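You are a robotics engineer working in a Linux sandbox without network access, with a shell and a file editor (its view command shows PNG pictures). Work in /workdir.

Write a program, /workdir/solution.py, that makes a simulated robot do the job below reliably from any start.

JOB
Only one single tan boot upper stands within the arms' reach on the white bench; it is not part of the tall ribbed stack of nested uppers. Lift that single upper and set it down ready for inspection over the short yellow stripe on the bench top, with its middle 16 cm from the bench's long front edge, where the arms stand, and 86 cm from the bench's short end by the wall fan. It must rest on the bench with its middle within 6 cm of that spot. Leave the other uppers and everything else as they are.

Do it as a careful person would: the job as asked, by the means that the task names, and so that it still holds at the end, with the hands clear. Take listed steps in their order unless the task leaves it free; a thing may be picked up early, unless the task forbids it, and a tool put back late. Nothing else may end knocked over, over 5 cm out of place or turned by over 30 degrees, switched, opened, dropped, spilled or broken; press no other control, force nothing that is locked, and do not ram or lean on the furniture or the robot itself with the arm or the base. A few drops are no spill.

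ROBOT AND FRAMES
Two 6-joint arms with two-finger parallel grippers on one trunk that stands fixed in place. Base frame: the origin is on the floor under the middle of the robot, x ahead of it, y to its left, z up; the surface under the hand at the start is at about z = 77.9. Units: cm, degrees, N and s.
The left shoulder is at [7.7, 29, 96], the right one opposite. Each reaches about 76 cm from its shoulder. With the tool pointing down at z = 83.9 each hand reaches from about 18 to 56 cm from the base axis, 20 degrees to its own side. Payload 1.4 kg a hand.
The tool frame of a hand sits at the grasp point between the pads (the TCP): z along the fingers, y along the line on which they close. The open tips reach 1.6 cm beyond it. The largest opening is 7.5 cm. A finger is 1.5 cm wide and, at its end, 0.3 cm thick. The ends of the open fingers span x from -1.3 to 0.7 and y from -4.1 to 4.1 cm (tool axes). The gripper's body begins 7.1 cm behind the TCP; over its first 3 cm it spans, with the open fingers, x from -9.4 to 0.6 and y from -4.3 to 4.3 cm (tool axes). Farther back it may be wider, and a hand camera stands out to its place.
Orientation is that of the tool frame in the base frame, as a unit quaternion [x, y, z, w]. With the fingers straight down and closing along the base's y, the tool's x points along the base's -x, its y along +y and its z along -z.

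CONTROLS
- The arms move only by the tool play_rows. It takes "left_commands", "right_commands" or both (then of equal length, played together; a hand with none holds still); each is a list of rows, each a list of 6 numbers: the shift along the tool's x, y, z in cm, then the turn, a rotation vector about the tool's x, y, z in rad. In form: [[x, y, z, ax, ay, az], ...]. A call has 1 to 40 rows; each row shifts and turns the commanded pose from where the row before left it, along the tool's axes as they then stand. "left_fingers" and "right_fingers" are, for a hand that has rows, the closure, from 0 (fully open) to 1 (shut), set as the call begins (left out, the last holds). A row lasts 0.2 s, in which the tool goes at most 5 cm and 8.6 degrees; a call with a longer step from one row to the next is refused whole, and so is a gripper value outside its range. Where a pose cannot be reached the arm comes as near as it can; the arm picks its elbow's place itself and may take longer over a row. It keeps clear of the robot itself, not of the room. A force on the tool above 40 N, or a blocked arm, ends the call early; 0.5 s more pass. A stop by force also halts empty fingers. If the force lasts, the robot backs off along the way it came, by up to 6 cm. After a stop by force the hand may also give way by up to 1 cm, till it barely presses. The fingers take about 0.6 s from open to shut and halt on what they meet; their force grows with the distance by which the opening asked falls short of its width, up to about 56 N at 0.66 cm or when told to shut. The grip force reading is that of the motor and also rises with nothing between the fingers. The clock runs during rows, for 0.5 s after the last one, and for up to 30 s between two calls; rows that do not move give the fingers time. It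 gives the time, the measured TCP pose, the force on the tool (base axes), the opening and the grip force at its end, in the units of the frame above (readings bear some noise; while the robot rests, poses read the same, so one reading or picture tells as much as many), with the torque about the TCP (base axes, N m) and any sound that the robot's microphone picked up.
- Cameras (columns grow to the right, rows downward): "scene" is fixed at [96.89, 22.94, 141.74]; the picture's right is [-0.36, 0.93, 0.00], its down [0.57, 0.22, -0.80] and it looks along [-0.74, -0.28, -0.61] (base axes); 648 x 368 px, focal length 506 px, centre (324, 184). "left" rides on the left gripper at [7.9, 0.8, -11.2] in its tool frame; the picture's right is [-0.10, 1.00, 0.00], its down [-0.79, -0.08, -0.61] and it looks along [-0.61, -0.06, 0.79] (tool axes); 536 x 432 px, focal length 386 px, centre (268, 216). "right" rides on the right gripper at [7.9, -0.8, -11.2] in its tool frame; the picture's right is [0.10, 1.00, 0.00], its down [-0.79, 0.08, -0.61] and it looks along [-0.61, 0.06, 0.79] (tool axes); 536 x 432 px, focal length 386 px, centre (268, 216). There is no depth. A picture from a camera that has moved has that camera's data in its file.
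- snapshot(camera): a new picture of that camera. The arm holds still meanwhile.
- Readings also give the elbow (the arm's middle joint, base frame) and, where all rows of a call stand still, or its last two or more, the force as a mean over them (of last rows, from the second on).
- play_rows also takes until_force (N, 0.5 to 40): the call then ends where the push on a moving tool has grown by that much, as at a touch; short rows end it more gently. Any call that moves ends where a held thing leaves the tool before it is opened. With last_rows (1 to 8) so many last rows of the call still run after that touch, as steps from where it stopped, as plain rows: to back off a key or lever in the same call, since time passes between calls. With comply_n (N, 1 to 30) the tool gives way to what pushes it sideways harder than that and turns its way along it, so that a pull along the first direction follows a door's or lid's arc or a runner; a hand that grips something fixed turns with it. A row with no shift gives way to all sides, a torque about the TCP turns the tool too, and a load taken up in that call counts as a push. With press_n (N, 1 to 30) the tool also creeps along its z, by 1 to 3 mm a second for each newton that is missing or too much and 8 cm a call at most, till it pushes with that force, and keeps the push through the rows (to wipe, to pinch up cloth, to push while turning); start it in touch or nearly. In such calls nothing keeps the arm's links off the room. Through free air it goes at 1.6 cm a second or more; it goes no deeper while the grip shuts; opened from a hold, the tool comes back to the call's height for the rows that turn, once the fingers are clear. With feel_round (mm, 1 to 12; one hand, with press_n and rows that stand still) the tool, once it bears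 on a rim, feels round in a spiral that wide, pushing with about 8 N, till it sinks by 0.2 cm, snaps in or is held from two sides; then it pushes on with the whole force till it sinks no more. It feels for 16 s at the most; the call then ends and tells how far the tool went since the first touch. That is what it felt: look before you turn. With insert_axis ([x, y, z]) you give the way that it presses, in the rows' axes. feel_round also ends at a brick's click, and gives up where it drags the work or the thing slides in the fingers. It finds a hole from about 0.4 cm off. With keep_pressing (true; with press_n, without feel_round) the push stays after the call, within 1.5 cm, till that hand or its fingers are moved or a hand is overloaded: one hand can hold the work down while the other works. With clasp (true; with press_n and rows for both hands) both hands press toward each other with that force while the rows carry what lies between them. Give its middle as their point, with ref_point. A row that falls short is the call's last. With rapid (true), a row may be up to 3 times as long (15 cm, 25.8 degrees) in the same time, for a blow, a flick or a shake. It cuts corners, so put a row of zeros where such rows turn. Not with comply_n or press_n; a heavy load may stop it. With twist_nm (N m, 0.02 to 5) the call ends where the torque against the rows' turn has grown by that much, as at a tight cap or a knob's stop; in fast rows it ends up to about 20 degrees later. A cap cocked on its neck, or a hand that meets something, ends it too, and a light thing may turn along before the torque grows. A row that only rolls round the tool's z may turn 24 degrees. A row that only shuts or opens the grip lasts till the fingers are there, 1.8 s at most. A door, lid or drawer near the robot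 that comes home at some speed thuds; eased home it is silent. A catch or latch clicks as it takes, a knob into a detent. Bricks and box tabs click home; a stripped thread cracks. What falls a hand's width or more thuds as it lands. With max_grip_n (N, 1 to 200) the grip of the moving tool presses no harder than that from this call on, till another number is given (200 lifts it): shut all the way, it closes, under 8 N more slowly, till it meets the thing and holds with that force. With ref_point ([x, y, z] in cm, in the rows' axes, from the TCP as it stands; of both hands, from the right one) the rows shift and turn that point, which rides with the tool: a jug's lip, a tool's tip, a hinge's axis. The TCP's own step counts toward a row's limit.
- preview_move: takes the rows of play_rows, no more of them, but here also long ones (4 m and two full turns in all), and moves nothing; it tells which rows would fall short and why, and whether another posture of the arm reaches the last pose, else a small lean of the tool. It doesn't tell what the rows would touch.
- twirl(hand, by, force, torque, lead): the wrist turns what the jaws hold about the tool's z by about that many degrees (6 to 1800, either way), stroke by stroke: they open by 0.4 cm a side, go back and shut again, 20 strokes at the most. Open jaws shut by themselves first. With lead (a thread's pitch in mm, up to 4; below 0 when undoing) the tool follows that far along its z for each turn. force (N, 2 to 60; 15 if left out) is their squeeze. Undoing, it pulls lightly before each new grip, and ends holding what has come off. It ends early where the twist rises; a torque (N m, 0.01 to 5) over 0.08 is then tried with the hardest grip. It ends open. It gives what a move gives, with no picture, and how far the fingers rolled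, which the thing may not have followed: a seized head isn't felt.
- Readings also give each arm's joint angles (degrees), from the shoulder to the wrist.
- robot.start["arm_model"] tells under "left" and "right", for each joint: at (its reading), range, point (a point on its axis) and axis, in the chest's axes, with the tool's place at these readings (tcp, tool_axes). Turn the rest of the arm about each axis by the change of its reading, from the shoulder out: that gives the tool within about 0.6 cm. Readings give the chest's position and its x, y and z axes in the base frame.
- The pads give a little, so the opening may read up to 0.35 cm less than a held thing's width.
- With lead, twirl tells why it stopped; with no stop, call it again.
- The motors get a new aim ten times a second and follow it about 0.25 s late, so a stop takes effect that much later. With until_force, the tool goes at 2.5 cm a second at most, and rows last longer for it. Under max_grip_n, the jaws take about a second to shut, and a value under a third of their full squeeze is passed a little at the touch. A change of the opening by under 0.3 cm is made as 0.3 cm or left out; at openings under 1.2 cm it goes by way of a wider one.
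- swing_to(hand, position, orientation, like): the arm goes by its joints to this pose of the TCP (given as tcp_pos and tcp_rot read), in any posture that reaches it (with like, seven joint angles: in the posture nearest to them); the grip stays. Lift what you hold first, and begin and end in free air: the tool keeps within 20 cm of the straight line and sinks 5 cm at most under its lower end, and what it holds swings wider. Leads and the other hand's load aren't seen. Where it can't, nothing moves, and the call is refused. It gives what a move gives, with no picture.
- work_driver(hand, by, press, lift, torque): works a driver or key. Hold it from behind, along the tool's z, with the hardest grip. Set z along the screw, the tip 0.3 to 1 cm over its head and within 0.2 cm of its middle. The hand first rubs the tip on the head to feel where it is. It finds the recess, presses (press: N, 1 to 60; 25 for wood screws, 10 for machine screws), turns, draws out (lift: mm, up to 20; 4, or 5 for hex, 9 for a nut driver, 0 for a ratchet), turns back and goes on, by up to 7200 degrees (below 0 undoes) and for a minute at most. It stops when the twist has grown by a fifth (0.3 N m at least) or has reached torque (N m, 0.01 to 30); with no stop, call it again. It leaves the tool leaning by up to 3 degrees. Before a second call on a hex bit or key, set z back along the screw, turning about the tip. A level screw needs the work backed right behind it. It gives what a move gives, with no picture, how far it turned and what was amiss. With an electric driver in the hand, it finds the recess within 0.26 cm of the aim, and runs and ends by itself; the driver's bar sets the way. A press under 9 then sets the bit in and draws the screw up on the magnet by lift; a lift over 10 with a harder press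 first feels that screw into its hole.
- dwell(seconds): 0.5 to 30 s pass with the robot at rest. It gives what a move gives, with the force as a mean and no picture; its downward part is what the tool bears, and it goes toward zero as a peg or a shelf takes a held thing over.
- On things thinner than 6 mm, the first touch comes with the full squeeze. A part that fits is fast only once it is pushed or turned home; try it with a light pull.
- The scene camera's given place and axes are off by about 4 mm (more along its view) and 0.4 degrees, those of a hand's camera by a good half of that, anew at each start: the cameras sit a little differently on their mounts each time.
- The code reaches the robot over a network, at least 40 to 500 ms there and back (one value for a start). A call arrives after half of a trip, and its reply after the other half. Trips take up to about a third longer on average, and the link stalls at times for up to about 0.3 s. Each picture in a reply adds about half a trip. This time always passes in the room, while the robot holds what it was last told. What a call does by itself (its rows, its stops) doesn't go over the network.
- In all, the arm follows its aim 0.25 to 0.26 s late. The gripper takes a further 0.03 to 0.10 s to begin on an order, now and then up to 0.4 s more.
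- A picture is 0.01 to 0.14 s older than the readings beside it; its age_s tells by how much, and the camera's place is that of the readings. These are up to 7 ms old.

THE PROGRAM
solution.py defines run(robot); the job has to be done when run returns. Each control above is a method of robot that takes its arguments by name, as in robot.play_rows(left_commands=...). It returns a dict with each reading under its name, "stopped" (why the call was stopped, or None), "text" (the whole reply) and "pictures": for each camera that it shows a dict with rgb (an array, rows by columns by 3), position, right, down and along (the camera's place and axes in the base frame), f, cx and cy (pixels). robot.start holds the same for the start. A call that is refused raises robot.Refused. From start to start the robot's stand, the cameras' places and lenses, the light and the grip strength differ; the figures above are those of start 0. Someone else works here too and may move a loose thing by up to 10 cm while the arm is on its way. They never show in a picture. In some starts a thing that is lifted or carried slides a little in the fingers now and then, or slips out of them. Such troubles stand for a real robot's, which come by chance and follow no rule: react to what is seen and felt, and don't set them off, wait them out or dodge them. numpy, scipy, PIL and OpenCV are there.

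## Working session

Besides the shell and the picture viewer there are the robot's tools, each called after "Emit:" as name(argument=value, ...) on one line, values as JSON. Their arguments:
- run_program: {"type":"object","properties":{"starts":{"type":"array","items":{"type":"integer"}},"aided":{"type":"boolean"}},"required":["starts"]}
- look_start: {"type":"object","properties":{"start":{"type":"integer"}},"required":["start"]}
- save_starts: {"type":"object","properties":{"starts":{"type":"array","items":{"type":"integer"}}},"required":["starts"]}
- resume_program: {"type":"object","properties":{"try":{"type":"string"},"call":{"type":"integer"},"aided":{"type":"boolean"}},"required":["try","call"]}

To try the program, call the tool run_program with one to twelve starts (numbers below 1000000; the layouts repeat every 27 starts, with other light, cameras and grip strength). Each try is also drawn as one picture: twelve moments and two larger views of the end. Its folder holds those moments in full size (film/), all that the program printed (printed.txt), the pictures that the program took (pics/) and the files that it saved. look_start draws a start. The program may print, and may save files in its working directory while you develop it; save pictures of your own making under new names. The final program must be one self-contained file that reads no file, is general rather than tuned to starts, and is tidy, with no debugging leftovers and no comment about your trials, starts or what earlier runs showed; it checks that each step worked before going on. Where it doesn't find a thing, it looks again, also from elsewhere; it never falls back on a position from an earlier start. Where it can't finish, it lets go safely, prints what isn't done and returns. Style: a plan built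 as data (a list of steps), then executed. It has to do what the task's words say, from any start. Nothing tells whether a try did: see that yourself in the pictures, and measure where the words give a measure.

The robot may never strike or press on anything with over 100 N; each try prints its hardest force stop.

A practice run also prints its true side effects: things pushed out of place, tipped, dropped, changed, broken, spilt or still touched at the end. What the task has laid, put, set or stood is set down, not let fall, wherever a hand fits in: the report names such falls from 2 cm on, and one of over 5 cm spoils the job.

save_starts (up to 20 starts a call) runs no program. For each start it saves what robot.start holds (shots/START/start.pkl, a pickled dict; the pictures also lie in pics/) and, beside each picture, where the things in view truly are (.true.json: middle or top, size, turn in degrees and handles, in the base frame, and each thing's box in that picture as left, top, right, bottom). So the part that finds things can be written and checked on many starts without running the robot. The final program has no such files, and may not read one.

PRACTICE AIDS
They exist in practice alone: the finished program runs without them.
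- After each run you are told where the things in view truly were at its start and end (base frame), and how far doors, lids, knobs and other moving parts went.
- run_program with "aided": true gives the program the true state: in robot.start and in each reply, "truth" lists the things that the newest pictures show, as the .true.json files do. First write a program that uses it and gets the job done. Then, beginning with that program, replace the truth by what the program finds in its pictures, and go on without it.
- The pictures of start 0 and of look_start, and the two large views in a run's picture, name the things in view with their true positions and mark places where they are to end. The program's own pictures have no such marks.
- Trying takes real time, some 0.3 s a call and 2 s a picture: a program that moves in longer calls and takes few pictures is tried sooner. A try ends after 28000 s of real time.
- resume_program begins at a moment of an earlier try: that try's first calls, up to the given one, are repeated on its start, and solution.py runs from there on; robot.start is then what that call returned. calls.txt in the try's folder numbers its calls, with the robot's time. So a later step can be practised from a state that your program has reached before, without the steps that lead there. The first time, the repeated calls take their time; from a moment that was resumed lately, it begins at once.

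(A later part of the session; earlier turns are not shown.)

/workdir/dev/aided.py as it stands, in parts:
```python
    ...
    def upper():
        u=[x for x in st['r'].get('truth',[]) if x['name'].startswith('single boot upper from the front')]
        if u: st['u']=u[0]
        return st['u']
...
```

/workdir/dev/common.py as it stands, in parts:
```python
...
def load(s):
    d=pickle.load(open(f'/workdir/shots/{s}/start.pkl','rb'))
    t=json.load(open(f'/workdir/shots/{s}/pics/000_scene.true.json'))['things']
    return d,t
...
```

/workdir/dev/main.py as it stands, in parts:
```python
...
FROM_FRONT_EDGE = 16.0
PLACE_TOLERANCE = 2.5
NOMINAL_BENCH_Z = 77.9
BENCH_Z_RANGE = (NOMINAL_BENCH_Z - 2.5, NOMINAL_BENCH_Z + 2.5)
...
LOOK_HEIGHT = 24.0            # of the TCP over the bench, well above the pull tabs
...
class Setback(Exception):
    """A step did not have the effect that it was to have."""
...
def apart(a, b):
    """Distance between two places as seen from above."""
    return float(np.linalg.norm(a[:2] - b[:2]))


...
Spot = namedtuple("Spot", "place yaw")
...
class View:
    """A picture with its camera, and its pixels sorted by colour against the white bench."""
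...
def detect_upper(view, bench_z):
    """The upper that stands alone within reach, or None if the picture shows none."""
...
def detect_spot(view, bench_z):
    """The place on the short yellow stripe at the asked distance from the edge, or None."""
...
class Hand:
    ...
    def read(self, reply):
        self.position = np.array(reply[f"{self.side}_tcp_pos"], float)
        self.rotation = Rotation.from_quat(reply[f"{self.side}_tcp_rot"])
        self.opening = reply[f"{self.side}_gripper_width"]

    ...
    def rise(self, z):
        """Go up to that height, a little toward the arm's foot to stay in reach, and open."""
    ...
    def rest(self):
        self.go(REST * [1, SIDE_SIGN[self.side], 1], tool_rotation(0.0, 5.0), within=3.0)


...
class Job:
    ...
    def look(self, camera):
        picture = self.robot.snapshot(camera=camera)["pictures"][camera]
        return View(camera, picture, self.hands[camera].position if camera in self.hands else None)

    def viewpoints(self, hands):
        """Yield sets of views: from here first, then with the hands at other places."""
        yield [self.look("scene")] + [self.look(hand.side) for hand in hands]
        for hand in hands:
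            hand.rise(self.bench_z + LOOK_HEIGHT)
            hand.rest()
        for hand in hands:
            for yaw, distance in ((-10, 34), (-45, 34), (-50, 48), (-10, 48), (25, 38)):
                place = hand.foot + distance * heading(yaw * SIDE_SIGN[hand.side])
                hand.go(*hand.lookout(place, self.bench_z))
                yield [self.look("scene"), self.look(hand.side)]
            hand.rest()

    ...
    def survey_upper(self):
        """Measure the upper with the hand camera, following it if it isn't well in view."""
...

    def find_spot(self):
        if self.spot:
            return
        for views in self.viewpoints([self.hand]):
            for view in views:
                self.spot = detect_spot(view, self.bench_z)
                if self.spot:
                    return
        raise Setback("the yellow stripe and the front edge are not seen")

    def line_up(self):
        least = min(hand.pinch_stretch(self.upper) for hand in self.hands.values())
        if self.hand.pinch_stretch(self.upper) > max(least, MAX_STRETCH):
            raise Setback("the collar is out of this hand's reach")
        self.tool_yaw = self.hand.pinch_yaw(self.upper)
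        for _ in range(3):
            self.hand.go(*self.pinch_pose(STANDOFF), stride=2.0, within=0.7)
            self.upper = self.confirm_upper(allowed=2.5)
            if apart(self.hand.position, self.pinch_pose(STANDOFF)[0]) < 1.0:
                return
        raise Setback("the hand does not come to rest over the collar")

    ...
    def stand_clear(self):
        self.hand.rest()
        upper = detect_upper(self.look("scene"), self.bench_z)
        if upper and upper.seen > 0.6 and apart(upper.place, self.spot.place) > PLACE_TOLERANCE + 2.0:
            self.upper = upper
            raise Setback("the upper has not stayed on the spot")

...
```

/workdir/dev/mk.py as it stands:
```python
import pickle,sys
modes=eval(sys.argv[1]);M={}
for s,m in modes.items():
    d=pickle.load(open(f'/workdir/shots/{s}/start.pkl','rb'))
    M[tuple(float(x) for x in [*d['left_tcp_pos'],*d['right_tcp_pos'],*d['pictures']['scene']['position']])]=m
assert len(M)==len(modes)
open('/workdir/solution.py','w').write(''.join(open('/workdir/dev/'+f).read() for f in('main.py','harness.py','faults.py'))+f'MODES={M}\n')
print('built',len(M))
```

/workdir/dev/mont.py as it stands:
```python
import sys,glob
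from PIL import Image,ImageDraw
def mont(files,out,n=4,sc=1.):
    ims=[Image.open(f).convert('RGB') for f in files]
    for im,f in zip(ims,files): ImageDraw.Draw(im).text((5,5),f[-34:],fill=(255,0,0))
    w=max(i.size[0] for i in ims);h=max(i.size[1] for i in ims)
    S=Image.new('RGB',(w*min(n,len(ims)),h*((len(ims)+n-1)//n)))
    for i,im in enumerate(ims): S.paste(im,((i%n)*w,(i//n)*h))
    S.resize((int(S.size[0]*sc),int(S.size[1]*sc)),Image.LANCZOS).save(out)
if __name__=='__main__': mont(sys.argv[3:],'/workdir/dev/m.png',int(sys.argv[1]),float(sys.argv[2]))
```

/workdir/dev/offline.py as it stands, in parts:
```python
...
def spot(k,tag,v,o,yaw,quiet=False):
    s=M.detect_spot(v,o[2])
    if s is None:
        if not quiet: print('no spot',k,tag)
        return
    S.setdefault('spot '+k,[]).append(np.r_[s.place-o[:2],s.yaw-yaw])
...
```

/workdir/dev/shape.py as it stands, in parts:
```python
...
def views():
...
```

```bash
cd /workdir/dev && cat > spoterr.py <<'E'
import glob,json,sys,numpy as np,main as M
from PIL import Image
G={0:(44.0,2.1),1:(39.1,-5.2),2:(39.1,0.4),3:(44.5,0.5),4:(41.8,-1.6),5:(42.3,-2.2),6:(45.4,7.9),7:(39.3,-1.8),8:(39.1,5.0),9:(43.6,-2.1),10:(41.1,-1.5),11:(40.1,-6.4),12:(44.0,8.3),13:(40.8,-7.0),14:(41.9,-0.2),15:(45.2,7.2),16:(42.1,-7.6),17:(40.6,-3.1),18:(39.3,-3.5),19:(43.4,0.7),20:(41.0,-5.4),21:(42.6,-3.1),22:(38.8,2.0),23:(41.1,0.1),24:(41.1,2.4),25:(41.2,-1.0),26:(39.0,-0.7)}
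Z=dict(zip(range(100,112),(78.4,78.4,78.1,78.3,77.6,78.7,78.5,77.1,78.1,77.1,78.7,78.0)))
E=dict(zip(range(100,112),((43.8,1),(41.8,-4.2),(42.1,-1.9),(38.6,3.7),(44.6,-.1),(42.2,3.8),(40.4,.2),(39.8,-.8),(44.6,2.6),(40,-3.1),(38.5,.7),(44.8,-.2))))
def V(f):
    p=json.load(open(f[:-3]+'json'));p['rgb']=np.array(Image.open(f).convert('RGB'));cam=f[:-4].split('_')[-1]
    if cam=='scene':return M.View(cam,p)
    A=np.array([p['right'],p['down'],p['along']]).T;B=np.array([[-0.10,1.00,0],[-0.79,-0.08,-0.61],[-0.61,-0.06,0.79]]).T
    return M.View(cam,p,np.array(p['position'])-A@np.linalg.inv(B)@[7.9,.8,-11.2])
if __name__=='__main__':
  for s in Z:
    L=sorted(glob.glob(f'../runs/013_start{s}/pics/*left.png'));S=sorted(glob.glob(f'../runs/013_start{s}/pics/*scene.png'))
    u=M.detect_upper(V(L[2]),77.9);z=u.place[2];g=np.array(G[s%27])
    sp=M.detect_spot(V(S[2]),z);spt=M.detect_spot(V(S[2]),Z[s]);sph=M.detect_spot(V(L[2]),z);sp0=M.detect_spot(V(L[1]),z)
    f=lambda q:None if q is None else np.round(q.place[:2]-g,1)
    ue=M.detect_upper(V(L[-1]),z);us=M.detect_upper(V(S[-1]),z)
    print(s,'dz %.1f'%(z-Z[s]),'spot',f(sp),'true z',f(spt),'hand',f(sph),f(sp0),'end',np.round(E[s]-g,1),'end hand',f(ue),'end scene',f(us))
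E
python3 spoterr.py
```

```text
100 dz -0.2 spot [ 0.3 -0.1] true z [ 0.6 -0.1] hand None None end [0.4 0.3] end hand [ 0.5 -0.4] end scene [ 0.4 -1. ]
101 dz 0.1 spot [0.1 0.9] true z [-0.1  0.9] hand None None end [0.8 1.2] end hand [0.6 0.7] end scene [0.2 1.1]
102 dz -0.1 spot [0.1 0.4] true z [0.2 0.5] hand None None end [-0.5  1.2] end hand [0.1 1.3] end scene [-1.2  0.3]
103 dz -0.0 spot [0.3 0.5] true z [0.3 0.6] hand [0.9 0.7] None end [-0.2  1.7] end hand [-0.6  0.4] end scene [-0.4  1.3]
104 dz 0.4 spot [2.7 0.3] true z [2.1 0.3] hand None None end [ 3.5 -0.2] end hand [3.8 0.7] end scene [ 4.7 -0.9]
105 dz 0.1 spot None true z None hand [1.6 0.6] [0.2 0.2] end [1.1 1.4] end hand [1.1 1.6] end scene None
106 dz -0.1 spot [-0.5  0.9] true z [-0.4  0.9] hand None None end [-0.8  1.2] end hand [-1.   0.4] end scene [-1.8  1. ]
107 dz 0.1 spot [0.  0.2] true z [-0.1  0.2] hand None None end [ 0.8 -0.1] end hand [1.2 1.6] end scene [ 0.2 -0.9]
108 dz -0.1 spot [0.9 0.4] true z [1.  0.4] hand None None end [0.6 0.5] end hand [ 1.2 -0.2] end scene [ 1.2 -0.5]
109 dz 0.0 spot [0.4 1.3] true z [0.4 1.3] hand [ 0.6 -1.6] None end [0.9 2.1] end hand [0.3 1. ] end scene [1.  1.9]
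110 dz 0.3 spot [-0.2  0.3] true z [-0.3  0.4] hand None None end [-0.6  0.3] end hand [-0.1  1. ] end scene [-0.9 -0.2]
111 dz -0.6 spot [-0.1  0.6] true z [0.6 0.4] hand None [-1.2  3.8] end [ 0.3 -0.7] end hand [1.  0.5] end scene [-0. -1.]
```

```bash
cd /workdir && python3 dev/mont.py 2 1 $(ls runs/013_start105/pics/*scene.png | sed -n 3p) $(ls runs/013_start105/pics/*left.png | sed -n 3p)
```

```text
(no output)
```

View /workdir/dev/m.png

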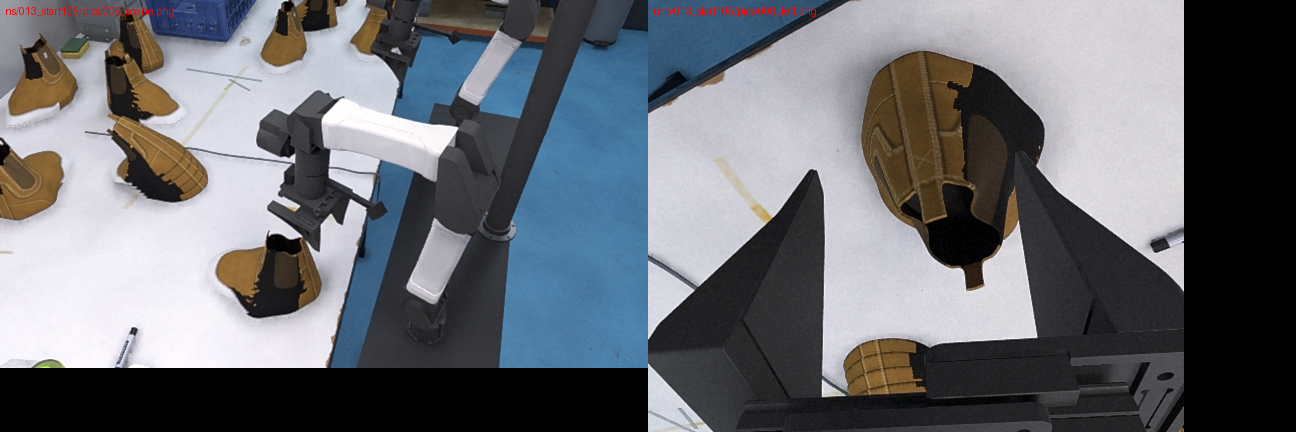

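```bash
cd /workdir/dev && python3 - <<'E'
s=open('main.py').read()
def rep(a,b):
    global s
    assert s.count(a)==1,(s.count(a),a)
    s=s.replace(a,b)
a=s.index('    def find_spot');b=s.index('    def line_up')
s=s[:a]+'''    def find_spot(self):
        """Take the spot from the scene camera, which is truer, or else from several hand views."""
        if self.spot:
            return
        close_views = []
        for scene, close in self.viewpoints([self.hand]):
            self.spot = detect_spot(scene, self.bench_z)
            if self.spot:
                break
            close_views.append(close)
        else:
            spots = list(filter(None, (detect_spot(view, self.bench_z) for view in close_views)))
            if not spots:
                raise Setback("the yellow stripe and the front edge are not seen")
            self.spot = Spot(*(np.median(values, axis=0) for values in zip(*spots)))
        if close_views:
            self.survey_upper()

'''+s[b:]
rep('''        yield [self.look("scene")] + [self.look(hand.side) for hand in hands]
        for hand in hands:
            hand.rise(self.bench_z + LOOK_HEIGHT)
            hand.rest()
''','''        cameras = ["scene"] + [hand.side for hand in hands]
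        yield [self.look(camera) for camera in cameras]
        for hand in hands:
            hand.rise(self.bench_z + LOOK_HEIGHT)
            hand.rest()
        yield [self.look(camera) for camera in cameras]
''')
rep('''        if upper and upper.seen > 0.6 and apart(upper.place, self.spot.place) > PLACE_TOLERANCE + 2.0:
''','''        if upper and upper.seen > 0.6 and apart(upper.place, self.spot.place) > SCENE_TOLERANCE:
''')
rep('''PLACE_TOLERANCE = 2.5
''','''PLACE_TOLERANCE = 2.5         # as measured from close by
SCENE_TOLERANCE = 4.5         # as measured by the distant scene camera
''')
open('main.py','w').write(s)
E
cd .. && python3 dev/mk.py "{0:('blind',0),3:('blind',0),6:('blind',3),11:('blind',0),28:('move','pinch',1,(0,-3.5),0),31:('move','line_up',1,(6,-7),60),32:('move','line_up',1,(-8,5),-40),33:('move','survey_upper',1,(3,9.5),0)}" && python3 -m py_compile solution.py && grep -c close_views solution.py
```

```text
built 8
4
```

Emit:
run_program(starts=[0,3,6,11,28,31,32,33], aided=true)

```text
start 0: the program ran to its end; ended at 55 s after 55 calls; force stops 0; side effects: none; picture: runs/014_start0/film.png
truly, at the start (base frame, cm): single boot upper from the front edge middle [42.6, 24.8, 84.5]; front bench area top [44.1, -3.9, 77.9], turned -89.0 degrees; leather offcut middle [37.9, -37.6, 78.0], turned -99.0 degrees; leather offcut middle [43.1, -35.6, 78.0], turned -99.0 degrees; tie cord middle [65.1, -12.9, 77.2]
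truly, at the end (base frame, cm): single boot upper from the front edge middle [44.9, 2.8, 84.5]; front bench area top [44.1, -3.9, 77.9], turned -89.0 degrees; leather offcut middle [37.9, -37.6, 78.0], turned -99.0 degrees; leather offcut middle [43.1, -35.6, 78.0], turned -99.0 degrees
truly, parts that move: earbud case lid turns from 0 (shut) to 105 (open) degrees: -0 at the start, -0 to -0 on the way, -0 at the end
MODE ('blind', 0)
Done: the upper stands 0.2 cm from the spot.
TRUE miss [0.9 0.7 6.6]

start 3: the program ran to its end; ended at 55 s after 55 calls; force stops 0; side effects: none; picture: runs/014_start3/film.png
truly, at the start (base frame, cm): single boot upper from the front edge middle [44.7, 23.2, 85.4]; front bench area top [44.1, -5.5, 78.8], turned -94.0 degrees; leather offcut middle [40.7, -37.0, 78.9], turned -104.0 degrees; tie cord middle [64.4, -16.0, 78.1]
truly, at the end (base frame, cm): single boot upper from the front edge middle [43.9, 3.3, 85.4]; front bench area top [44.1, -5.5, 78.8], turned -94.0 degrees; leather offcut middle [35.5, -38.6, 78.9], turned -104.0 degrees; leather offcut middle [40.7, -37.0, 78.9], turned -104.0 degrees
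truly, parts that move: earbud case lid turns from 0 (shut) to 105 (open) degrees: -0 at the start, -0 to -0 on the way, -0 at the end
MODE ('blind', 0)
Done: the upper stands 0.9 cm from the spot.
TRUE miss [-0.6  2.8  6.6]

start 6: the program ran to its end; ended at 61 s after 62 calls; force stops 0; side effects: none; picture: runs/014_start6/film.png
truly, at the start (base frame, cm): single boot upper from the front edge middle [41.6, 30.2, 85.0]; front bench area top [46.0, 1.9, 78.4], turned -84.0 degrees; leather offcut middle [43.2, -32.3, 78.5], turned -94.0 degrees; leather offcut middle [48.1, -29.8, 78.5], turned -94.0 degrees
truly, at the end (base frame, cm): single boot upper from the front edge middle [45.2, 9.1, 85.0]; leather offcut middle [43.2, -32.3, 78.5], turned -94.0 degrees; leather offcut middle [48.1, -29.8, 78.5], turned -94.0 degrees
truly, parts that move: earbud case lid turns from 0 (shut) to 105 (open) degrees: -0 at the start, -0 to -0 on the way, -0 at the end
MODE ('blind', 3)
Done: the upper stands 0.5 cm from the spot.
TRUE miss [-0.2  1.2  6.6]

start 11: the program ran to its end; ended at 57 s after 54 calls; force stops 0; side effects: none; picture: runs/014_start11/film.png
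truly, at the start (base frame, cm): single boot upper from the front edge middle [41.6, 16.2, 84.7]; front bench area top [39.5, -12.4, 78.1], turned -96.0 degrees; leather offcut middle [34.5, -43.8, 78.2], turned -106.0 degrees; leather offcut middle [29.2, -45.1, 78.2], turned -106.0 degrees; tie cord middle [59.2, -24.0, 77.4]
truly, at the end (base frame, cm): single boot upper from the front edge middle [40.0, -4.4, 84.7]; front bench area top [39.5, -12.4, 78.1], turned -96.0 degrees; leather offcut middle [29.2, -45.1, 78.2], turned -106.0 degrees; leather offcut middle [34.5, -43.8, 78.2], turned -106.0 degrees; mobile phone middle [53.6, 48.3, 78.6], turned -80.0 degrees; tie cord middle [59.2, -24.0, 77.4]
truly, parts that move: earbud case lid turns from 0 (shut) to 105 (open) degrees: -0 at the start, -0 to -0 on the way, -0 at the end
MODE ('blind', 0)
Done: the upper stands 0.9 cm from the spot.
TRUE miss [-0.1  2.   6.6]

start 28: the program ran to its end; ended at 90 s after 71 calls; force stops 0; side effects: none; picture: runs/014_start28/film.png
truly, at the start (base frame, cm): single boot upper from the front edge middle [37.5, 17.5, 85.3]; front bench area top [39.2, -11.2, 78.7], turned -89.0 degrees; leather offcut middle [33.4, -44.9, 78.7], turned -99.0 degrees; leather offcut middle [38.5, -42.9, 78.7], turned -99.0 degrees
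truly, at the end (base frame, cm): single boot upper from the front edge middle [40.5, -3.1, 85.3]; front bench area top [39.2, -11.2, 78.7], turned -89.0 degrees; leather offcut middle [33.4, -44.9, 78.7], turned -99.0 degrees; leather offcut middle [38.5, -42.9, 78.7], turned -99.0 degrees
truly, parts that move: earbud case lid turns from 0 (shut) to 105 (open) degrees: -0 at the start, -0 to -0 on the way, -0 at the end
MODE ('move', 'pinch', 1, (0, -3.5), 0)
Could not lift the upper: the collar is not seen in the fingers.
Done: the upper stands 0.4 cm from the spot.
TRUE miss [1.4 2.1 6.6]

start 31: the program ran to its end; ended at 101 s after 65 calls; force stops 0; side effects: none; picture: runs/014_start31/film.png
truly, at the start (base frame, cm): single boot upper from the front edge middle [38.8, 20.9, 84.8]; front bench area top [42.3, -7.6, 78.1], turned -85.0 degrees; leather offcut middle [38.5, -41.6, 78.2], turned -95.0 degrees; leather offcut middle [43.5, -39.3, 78.2], turned -95.0 degrees; tie cord middle [63.9, -15.1, 77.5]
truly, at the end (base frame, cm): single boot upper from the front edge middle [41.9, 0.6, 84.8]; front bench area top [42.3, -7.6, 78.1], turned -85.0 degrees; leather offcut middle [38.5, -41.6, 78.2], turned -95.0 degrees; leather offcut middle [43.5, -39.3, 78.2], turned -95.0 degrees; mobile phone middle [44.3, 54.7, 78.6], turned -69.0 degrees
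truly, parts that move: earbud case lid turns from 0 (shut) to 105 (open) degrees: -0 at the start, -0 to -0 on the way, -0 at the end
MODE ('move', 'line_up', 1, (6, -7), 60)
Could not line up over the collar: the upper is not where it was seen.
Done: the upper stands 0.6 cm from the spot.
TRUE miss [0.1 2.2 6.7]

start 32: the program ran to its end; ended at 98 s after 66 calls; force stops 0; side effects: none; picture: runs/014_start32/film.png
truly, at the start (base frame, cm): single boot upper from the front edge middle [42.6, 20.5, 85.1]; front bench area top [41.9, -8.2, 78.4], turned -94.0 degrees; leather offcut middle [33.1, -41.3, 78.5], turned -104.0 degrees; leather offcut middle [38.4, -39.8, 78.5], turned -104.0 degrees; tie cord middle [62.1, -18.8, 77.8]
truly, at the end (base frame, cm): single boot upper from the front edge middle [43.0, -0.8, 85.1]; front bench area top [41.9, -8.2, 78.4], turned -94.0 degrees; leather offcut middle [33.1, -41.3, 78.5], turned -104.0 degrees; leather offcut middle [38.4, -39.8, 78.5], turned -104.0 degrees; mobile phone middle [53.0, 53.1, 78.9], turned -78.0 degrees
truly, parts that move: earbud case lid turns from 0 (shut) to 105 (open) degrees: -0 at the start, -0 to -0 on the way, -0 at the end
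MODE ('move', 'line_up', 1, (-8, 5), -40)
Could not line up over the collar: the upper is not where it was seen.
Done: the upper stands 0.8 cm from the spot.
TRUE miss [0.7 1.4 6.7]

start 33: the program ran to its end; ended at 67 s after 57 calls; force stops 0; side effects: none; picture: runs/014_start33/film.png
truly, at the start (base frame, cm): single boot upper from the front edge middle [41.6, 30.2, 84.3]; front bench area top [46.0, 1.9, 77.7], turned -84.0 degrees; leather offcut middle [43.2, -32.3, 77.8], turned -94.0 degrees; leather offcut middle [48.1, -29.8, 77.8], turned -94.0 degrees; tie cord middle [67.8, -5.0, 77.0]
truly, at the end (base frame, cm): single boot upper from the front edge middle [45.5, 8.7, 84.3]; leather offcut middle [43.2, -32.3, 77.8], turned -94.0 degrees; leather offcut middle [48.1, -29.8, 77.8], turned -94.0 degrees
truly, parts that move: earbud case lid turns from 0 (shut) to 105 (open) degrees: -0 at the start, -0 to -0 on the way, -0 at the end
MODE ('move', 'survey_upper', 1, (3, 9.5), 0)
Done: the upper stands 0.4 cm from the spot.
TRUE miss [0.1 0.8 6.6]
```

```bash
cd /workdir && cp dev/main.py solution.py && python3 -m py_compile solution.py && awk 'length>100{print "long: "FNR}' solution.py; python3 - <<'E'
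import ast,re
s=open('/workdir/solution.py').read();t=ast.parse(s)
names=[n.name for n in ast.walk(t) if isinstance(n,(ast.FunctionDef,ast.ClassDef))]+re.findall(r'^([A-Z_]+) =',s,re.M)
print('unused:',[n for n in set(names) if len(re.findall(r'\b'+n+r'\b',s))<2])
E
grep -nE "truth|open\(|pickle|_Proxy" solution.py; sed -n '/^class Job/,$p' solution.py | sed -n '58,270p'
```

```text
unused: ['run']
        return upper

    def confirm_hold(self):
        if self.hand.opening < max(EMPTY_WIDTH, 0.45 * self.pinch_width):
            raise Setback("the collar is not felt in the fingers")
        height = rear_tab_height(self.look(self.hand.side), tool_yaw_of(self.hand.rotation))
        if height is None:
            raise Setback("the collar is not seen in the fingers")
        self.tab_height = max(self.tab_height, height)
        self.slide = min(self.tab_height - height, 3.0)
        if self.slide > MAX_SLIDE:
            raise Setback("the upper has slid in the fingers")

    def find_upper(self):
        self.upper = self.search_upper(list(self.hands.values()))

    def choose_hand(self):
        self.hand, idle = sorted(self.hands.values(), key=lambda h: h.pinch_stretch(self.upper))
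        idle.rise(self.bench_z + LOOK_HEIGHT)
        idle.rest()

    def survey_upper(self):
        """Measure the upper with the hand camera, following it if it isn't well in view."""
        self.hand.rise(self.bench_z + LOOK_HEIGHT)
        for _ in range(4):
            expected = self.upper.place
            self.hand.go(*self.hand.lookout(expected, self.bench_z))
            upper = detect_upper(self.look(self.hand.side), self.bench_z)
            if upper and upper.match > 0.85 and upper.seen > 0.75:
                self.upper = upper
                if apart(upper.place, expected) < 4.0:
                    self.bench_z = np.clip(upper.place[2], *BENCH_Z_RANGE)
                    return
            else:
                self.upper = self.search_upper([self.hand])
        raise Setback("the hand camera gets no clear view of the standing upper")

    def find_spot(self):
        """Take the spot from the scene camera, which is truer, or else from several hand views."""
        if self.spot:
            return
        close_views = []
        for scene, close in self.viewpoints([self.hand]):
            self.spot = detect_spot(scene, self.bench_z)
            if self.spot:
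                break
            close_views.append(close)
        else:
            spots = list(filter(None, (detect_spot(view, self.bench_z) for view in close_views)))
            if not spots:
                raise Setback("the yellow stripe and the front edge are not seen")
            self.spot = Spot(*(np.median(values, axis=0) for values in zip(*spots)))
        if close_views:
            self.survey_upper()

    def line_up(self):
        least = min(hand.pinch_stretch(self.upper) for hand in self.hands.values())
        if self.hand.pinch_stretch(self.upper) > max(least, MAX_STRETCH):
            raise Setback("the collar is out of this hand's reach")
        self.tool_yaw = self.hand.pinch_yaw(self.upper)
        for _ in range(3):
            self.hand.go(*self.pinch_pose(STANDOFF), stride=2.0, within=0.7)
            self.upper = self.confirm_upper(allowed=2.5)
            if apart(self.hand.position, self.pinch_pose(STANDOFF)[0]) < 1.0:
                return
        raise Setback("the hand does not come to rest over the collar")

    def straddle(self):
        self.hand.go(*self.pinch_pose(), stride=1.2, within=0.7)
        self.confirm_upper(allowed=1.8)

    def pinch(self):
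        self.pinched_at, self.standing_z = self.hand.aim, self.hand.position[2]
        self.tab_height = self.slide = 0.0
        self.hand.grip(SHUT)
        self.pinch_width = self.hand.opening
        if self.pinch_width > 3.0:
            raise Setback("the fingers did not shut on the collar")
        self.confirm_hold()

    def hold_over(self, place, yaw, height, stride):
        position = np.append(place, self.pinched_at[2] + height + self.slide)
        self.hand.go(position, tool_rotation(yaw, TOOL_LEAN + TOE_UP), stride, within=1.8)
        self.confirm_hold()

    def lift(self):
        self.hold_over(self.pinched_at[:2], self.tool_yaw, LIFT + TRAIL, stride=1.0)

    def carry(self):
        start = self.pinched_at[:2]
        end, yaw = self.placing_pose()
        legs = int(apart(start, end) // 9.0) + 1
        for share in np.arange(1, legs + 1) / legs:
            self.hold_over(start + share * (end - start),
                           self.tool_yaw + share * wrap(yaw - self.tool_yaw), LIFT, stride=1.5)

    def set_down(self):
        """Lower the hand to the height at which the upper stood on the bench."""
        rotation = tool_rotation(tool_yaw_of(self.hand.aim_rotation), TOOL_LEAN + TOE_UP / 2)
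        z = self.pinched_at[2] + self.slide - TRAIL
        for _ in range(4):
            self.hand.glide(np.append(self.hand.aim[:2], z), rotation, stride=0.7, free_air=False)
            if self.hand.position[2] < self.standing_z + self.slide + 1.3:
                return
            z -= TRAIL
        raise Setback("the upper did not come down to the bench")

    def let_go(self):
        """Open the fingers, but only ajar if they may be inside the collar and spread it."""
        if self.hand.opening >= BOTH_WALLS_WIDTH:
            self.hand.grip(OPEN)
        if self.hand.opening < OPEN_WIDTH:
            self.hand.grip(AJAR)
        if self.hand.opening < 1.0:
            raise Setback("the fingers did not open")
        shift = np.append((self.hand.aim - self.pinched_at)[:2], 0.0)
        turn = tool_yaw_of(self.hand.aim_rotation) - self.tool_yaw
        self.upper = self.upper._replace(place=self.upper.place + shift, yaw=self.upper.yaw + turn)
        self.pinched_at = None

    def withdraw(self):
        """Draw the fingers back along their length till they are above the pull tabs."""
        hand = self.hand
        start, rotation = hand.aim, hand.aim_rotation
        back = rotation.apply([0.0, 0.0, -1.0])
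        climb = max(self.bench_z + LOOK_HEIGHT - 2.5 - start[2], 0.0)
        for _ in range(3):
            before = self.look(hand.side)
            hand.go(start + back * climb / back[2], rotation, stride=1.5, within=2.0)
            if climb < 3.0 or not rides_along(before, self.look(hand.side)):
                return
            hand.go(start, rotation, stride=1.0)
            hand.grip(AJAR if hand.opening > 4.0 else OPEN)
        raise Setback("the upper clings to the fingers")

    def check_place(self):
        self.survey_upper()
        miss = apart(self.upper.place, self.spot.place)
        if miss > PLACE_TOLERANCE:
            raise Setback(f"the upper stands {miss:.1f} cm from the spot")

    def stand_clear(self):
        self.hand.rest()
        upper = detect_upper(self.look("scene"), self.bench_z)
        if upper and upper.seen > 0.6 and apart(upper.place, self.spot.place) > SCENE_TOLERANCE:
            self.upper = upper
            raise Setback("the upper has not stayed on the spot")

    def back_off(self):
        """Put down what is held and get the fingers clear of it."""
        if self.hand is None:
            return
        actions = [self.withdraw]
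        if self.pinched_at is not None:
            actions.insert(0, self.let_go)
            if self.hand.opening >= BOTH_WALLS_WIDTH:
                actions.insert(0, self.set_down)
        for action in actions:
            try:
                action()
            except Setback as setback:
                print(f"While backing off: {setback}.")


# After a setback the hand backs off and the plan goes on from the step named by retry_from.
Step = namedtuple("Step", "name action retry_from")
PLAN = [
    Step("find the upper", Job.find_upper, "find the upper"),
    Step("choose a hand", Job.choose_hand, "choose a hand"),
    Step("measure the upper", Job.survey_upper, "find the upper"),
    Step("find the spot", Job.find_spot, "measure the upper"),
    Step("line up over the collar", Job.line_up, "choose a hand"),
    Step("straddle the collar", Job.straddle, "choose a hand"),
    Step("pinch the collar", Job.pinch, "choose a hand"),
    Step("lift the upper", Job.lift, "choose a hand"),
    Step("carry it over the spot", Job.carry, "choose a hand"),
    Step("set it down", Job.set_down, "check its place"),
    Step("let go", Job.let_go, "check its place"),
    Step("withdraw the fingers", Job.withdraw, "check its place"),
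    Step("check its place", Job.check_place, "choose a hand"),
    Step("stand clear", Job.stand_clear, "check its place"),
]


def run(robot):
    job = Job(robot)
    names = [step.name for step in PLAN]
    index, attempts = 0, 1
    while index < len(PLAN):
        step = PLAN[index]
        try:
            step.action(job)
            index += 1
        except Setback as setback:
            print(f"Could not {step.name}: {setback}.")
            job.back_off()
            if attempts == MAX_ATTEMPTS:
                print("Giving up. Not done: " + ", ".join(names[index:]) + ".")
                return
            index, attempts = names.index(step.retry_from), attempts + 1
    print(f"Done: the upper stands {apart(job.upper.place, job.spot.place):.1f} cm from the spot.")
```

Emit:
run_program(starts=[112,113,114,115,116,117,118,119,120,121,122,123])

```text
start 112: the program ran to its end; ended at 49 s after 34 calls; force stops 0; side effects: none; picture: runs/015_start112/film.png
truly, at the start (base frame, cm): single boot upper from the front edge middle [38.8, 20.9, 83.8]; front bench area top [42.3, -7.6, 77.2], turned -85.0 degrees; leather offcut middle [38.5, -41.6, 77.2], turned -95.0 degrees; leather offcut middle [43.5, -39.3, 77.2], turned -95.0 degrees; tie cord middle [63.9, -15.1, 76.5]
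truly, at the end (base frame, cm): single boot upper from the front edge middle [43.8, -0.8, 83.8]; front bench area top [42.3, -7.6, 77.2], turned -85.0 degrees; leather offcut middle [38.5, -41.6, 77.2], turned -95.0 degrees; leather offcut middle [43.5, -39.3, 77.2], turned -95.0 degrees; mobile phone middle [44.3, 54.7, 77.6], turned -69.0 degrees; earbud case lid middle [55.2, 49.5, 78.9], turned to -0.0 degrees (shut 0.0, open 105.0); earbud case middle [55.2, 49.5, 77.8], turned -85.0 degrees
truly, parts that move: earbud case lid turns from 0 (shut) to 105 (open) degrees: -0 at the start, -0 to -0 on the way, -0 at the end
Done: the upper stands 0.3 cm from the spot.

start 113: the program ran to its end; ended at 46 s after 34 calls; force stops 0; side effects: none; picture: runs/015_start113/film.png
truly, at the start (base frame, cm): single boot upper from the front edge middle [42.6, 20.5, 85.1]; front bench area top [41.9, -8.2, 78.4], turned -94.0 degrees; leather offcut middle [38.4, -39.8, 78.5], turned -104.0 degrees; leather offcut middle [33.1, -41.3, 78.5], turned -104.0 degrees; tie cord middle [62.1, -18.8, 77.7]
truly, at the end (base frame, cm): single boot upper from the front edge middle [41.6, -1.5, 85.1]; front bench area top [41.9, -8.2, 78.4], turned -94.0 degrees; leather offcut middle [33.1, -41.3, 78.5], turned -104.0 degrees; leather offcut middle [38.4, -39.8, 78.5], turned -104.0 degrees
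truly, parts that move: earbud case lid turns from 0 (shut) to 105 (open) degrees: -0 at the start, -0 to -0 on the way, -0 at the end
Done: the upper stands 0.9 cm from the spot.

start 114: the program ran to its end; ended at 49 s after 34 calls; force stops 0; side effects: none; picture: runs/015_start114/film.png
truly, at the start (base frame, cm): single boot upper from the front edge middle [41.6, 30.2, 85.3]; front bench area top [46.0, 1.9, 78.6], turned -84.0 degrees; leather offcut middle [43.2, -32.3, 78.7], turned -94.0 degrees; leather offcut middle [48.1, -29.8, 78.7], turned -94.0 degrees; tie cord middle [67.8, -5.0, 78.0]
truly, at the end (base frame, cm): single boot upper from the front edge middle [45.2, 9.2, 85.3]; leather offcut middle [43.2, -32.3, 78.7], turned -94.0 degrees; leather offcut middle [48.1, -29.8, 78.7], turned -94.0 degrees
truly, parts that move: earbud case lid turns from 0 (shut) to 105 (open) degrees: -0 at the start, -0 to -0 on the way, -0 at the end
Done: the upper stands 0.4 cm from the spot.

start 115: the program ran to its end; ended at 39 s after 34 calls; force stops 0; side effects: none; picture: runs/015_start115/film.png
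truly, at the start (base frame, cm): single boot upper from the front edge middle [37.0, 20.8, 84.4]; front bench area top [39.6, -7.8, 77.7], turned -87.0 degrees; leather offcut middle [39.9, -39.6, 77.8], turned -97.0 degrees; leather offcut middle [34.8, -41.7, 77.8], turned -97.0 degrees; tie cord middle [61.0, -16.0, 77.1]
truly, at the end (base frame, cm): single boot upper from the front edge middle [39.1, -2.9, 84.4]; front bench area top [39.6, -7.8, 77.7], turned -87.0 degrees; leather offcut middle [34.8, -41.7, 77.8], turned -97.0 degrees; leather offcut middle [39.9, -39.6, 77.8], turned -97.0 degrees; mobile phone middle [43.5, 54.4, 78.2], turned -71.0 degrees; earbud case lid middle [54.2, 48.9, 79.5], turned to -0.0 degrees (shut 0.0, open 105.0); earbud case middle [54.2, 48.8, 78.4], turned -87.0 degrees; thick marker middle [59.6, 46.0, 78.5], turned 10.0 degrees
truly, parts that move: earbud case lid turns from 0 (shut) to 105 (open) degrees: -0 at the start, -0 to -0 on the way, -0 at the end
Done: the upper stands 0.6 cm from the spot.

start 116: the program ran to its end; ended at 40 s after 33 calls; force stops 0; side effects: none; picture: runs/015_start116/film.png
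truly, at the start (base frame, cm): single boot upper from the front edge middle [35.7, 27.5, 85.4]; front bench area top [39.6, -1.0, 78.8], turned -85.0 degrees; tie cord middle [61.2, -8.3, 78.1]; earbud case lid middle [51.9, 56.3, 80.5], turned to -0.0 degrees (shut 0.0, open 105.0); thick marker middle [57.3, 53.6, 79.5], turned 13.0 degrees; earbud case middle [51.9, 56.2, 79.4], turned -85.0 degrees; mobile phone middle [40.9, 61.3, 79.2], turned -69.0 degrees
truly, at the end (base frame, cm): single boot upper from the front edge middle [38.4, 6.5, 85.4]; front bench area top [39.6, -1.0, 78.8], turned -85.0 degrees; leather offcut middle [36.2, -35.0, 78.8], turned -95.0 degrees; leather offcut middle [41.1, -32.7, 78.8], turned -95.0 degrees; mobile phone middle [40.9, 61.3, 79.2], turned -69.0 degrees; earbud case lid middle [51.9, 56.3, 80.5], turned to -0.0 degrees (shut 0.0, open 105.0); earbud case middle [51.9, 56.2, 79.4], turned -85.0 degrees
truly, parts that move: earbud case lid turns from 0 (shut) to 105 (open) degrees: -0 at the start, -0 to -0 on the way, -0 at the end
Done: the upper stands 0.8 cm from the spot.

start 117: the program ran to its end; ended at 45 s after 33 calls; force stops 0; side effects: none; picture: runs/015_start117/film.png
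truly, at the start (base frame, cm): single boot upper from the front edge middle [44.7, 20.6, 84.1]; front bench area top [43.1, -8.1, 77.4], turned -95.0 degrees; leather offcut middle [38.7, -39.5, 77.5], turned -105.0 degrees; tie cord middle [63.0, -19.3, 76.8]
truly, at the end (base frame, cm): single boot upper from the front edge middle [45.2, -0.5, 84.1]; front bench area top [43.1, -8.1, 77.4], turned -95.0 degrees; leather offcut middle [33.4, -40.9, 77.5], turned -105.0 degrees; leather offcut middle [38.7, -39.5, 77.5], turned -105.0 degrees
truly, parts that move: earbud case lid turns from 0 (shut) to 105 (open) degrees: -0 at the start, -0 to -0 on the way, -0 at the end
Done: the upper stands 0.9 cm from the spot.

start 118: the program ran to its end; ended at 46 s after 34 calls; force stops 0; side effects: none; picture: runs/015_start118/film.png
truly, at the start (base frame, cm): single boot upper from the front edge middle [37.4, 20.9, 85.3]; front bench area top [41.7, -7.5, 78.7], turned -84.0 degrees; leather offcut middle [43.7, -39.2, 78.8], turned -94.0 degrees; tie cord middle [63.4, -14.5, 78.0]
truly, at the end (base frame, cm): single boot upper from the front edge middle [40.3, -0.5, 85.3]; front bench area top [41.7, -7.5, 78.7], turned -84.0 degrees; leather offcut middle [38.7, -41.6, 78.8], turned -94.0 degrees; leather offcut middle [43.7, -39.2, 78.8], turned -94.0 degrees
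truly, parts that move: earbud case lid turns from 0 (shut) to 105 (open) degrees: -0 at the start, -0 to -0 on the way, -0 at the end
Done: the upper stands 0.3 cm from the spot.

start 119: the program ran to its end; ended at 38 s after 33 calls; force stops 0; side effects: none; picture: runs/015_start119/film.png
truly, at the start (base frame, cm): single boot upper from the front edge middle [41.6, 16.2, 84.4]; front bench area top [39.5, -12.4, 77.7], turned -96.0 degrees; leather offcut middle [34.5, -43.8, 77.8], turned -106.0 degrees; leather offcut middle [29.2, -45.1, 77.8], turned -106.0 degrees; tie cord middle [59.2, -24.0, 77.1]
truly, at the end (base frame, cm): single boot upper from the front edge middle [41.6, -6.8, 84.4]; front bench area top [39.5, -12.4, 77.7], turned -96.0 degrees; leather offcut middle [29.2, -45.1, 77.8], turned -106.0 degrees; leather offcut middle [34.5, -43.8, 77.8], turned -106.0 degrees; tie cord middle [59.2, -24.0, 77.1]
truly, parts that move: earbud case lid turns from 0 (shut) to 105 (open) degrees: -0 at the start, -0 to -0 on the way, -0 at the end
Done: the upper stands 1.8 cm from the spot.

start 120: the program ran to its end; ended at 47 s after 34 calls; force stops 0; side effects: none; picture: runs/015_start120/film.png
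truly, at the start (base frame, cm): single boot upper from the front edge middle [40.2, 30.6, 85.0]; front bench area top [44.7, 2.3, 78.3], turned -83.0 degrees; leather offcut middle [46.9, -29.4, 78.4], turned -93.0 degrees; tie cord middle [66.5, -4.5, 77.7]
truly, at the end (base frame, cm): single boot upper from the front edge middle [44.1, 9.7, 85.0]; leather offcut middle [42.0, -31.8, 78.4], turned -93.0 degrees; leather offcut middle [46.9, -29.4, 78.4], turned -93.0 degrees
truly, parts that move: earbud case lid turns from 0 (shut) to 105 (open) degrees: -0 at the start, -0 to -0 on the way, -0 at the end
Done: the upper stands 0.5 cm from the spot.

start 121: the program ran to its end; ended at 46 s after 33 calls; force stops 0; side effects: none; picture: runs/015_start121/film.png
truly, at the start (base frame, cm): single boot upper from the front edge middle [41.6, 15.6, 85.0]; front bench area top [40.3, -13.0, 78.4], turned -95.0 degrees; leather offcut middle [36.2, -44.5, 78.5], turned -105.0 degrees; leather offcut middle [30.9, -45.9, 78.5], turned -105.0 degrees; tie cord middle [60.3, -24.1, 77.7]
truly, at the end (base frame, cm): single boot upper from the front edge middle [41.1, -6.5, 85.0]; front bench area top [40.3, -13.0, 78.4], turned -95.0 degrees; leather offcut middle [30.9, -45.9, 78.5], turned -105.0 degrees; leather offcut middle [36.2, -44.5, 78.5], turned -105.0 degrees; tie cord middle [60.3, -24.1, 77.7]
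truly, parts that move: earbud case lid turns from 0 (shut) to 105 (open) degrees: -0 at the start, -0 to -0 on the way, -0 at the end
Done: the upper stands 0.2 cm from the spot.

start 122: the program ran to its end; ended at 41 s after 34 calls; force stops 0; side effects: none; picture: runs/015_start122/film.png
truly, at the start (base frame, cm): single boot upper from the front edge middle [40.4, 22.5, 83.7]; front bench area top [42.0, -6.2, 77.0], turned -89.0 degrees; leather offcut middle [41.2, -37.9, 77.1], turned -99.0 degrees; leather offcut middle [36.0, -39.9, 77.1], turned -99.0 degrees; tie cord middle [63.1, -15.1, 76.4]
truly, at the end (base frame, cm): single boot upper from the front edge middle [43.1, 1.5, 83.7]; front bench area top [42.0, -6.2, 77.0], turned -89.0 degrees; leather offcut middle [36.0, -39.9, 77.1], turned -99.0 degrees; leather offcut middle [41.2, -37.9, 77.1], turned -99.0 degrees
truly, parts that move: earbud case lid turns from 0 (shut) to 105 (open) degrees: -0 at the start, -0 to -0 on the way, -0 at the end
Done: the upper stands 1.3 cm from the spot.

start 123: the program ran to its end; ended at 41 s after 34 calls; force stops 0; side effects: none; picture: runs/015_start123/film.png
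truly, at the start (base frame, cm): single boot upper from the front edge middle [41.3, 29.5, 85.1]; front bench area top [45.9, 1.2, 78.5], turned -83.0 degrees; leather offcut middle [43.4, -32.9, 78.6], turned -93.0 degrees; leather offcut middle [48.3, -30.4, 78.6], turned -93.0 degrees; tie cord middle [67.8, -5.5, 77.8]
truly, at the end (base frame, cm): single boot upper from the front edge middle [45.0, 7.2, 85.1]; front bench area top [45.9, 1.2, 78.5], turned -83.0 degrees; leather offcut middle [43.4, -32.9, 78.6], turned -93.0 degrees; leather offcut middle [48.3, -30.4, 78.6], turned -93.0 degrees; mobile phone middle [45.5, 63.5, 79.0], turned -67.0 degrees
truly, parts that move: earbud case lid turns from 0 (shut) to 105 (open) degrees: -0 at the start, -0 to -0 on the way, -0 at the end
Done: the upper stands 0.5 cm from the spot.
```

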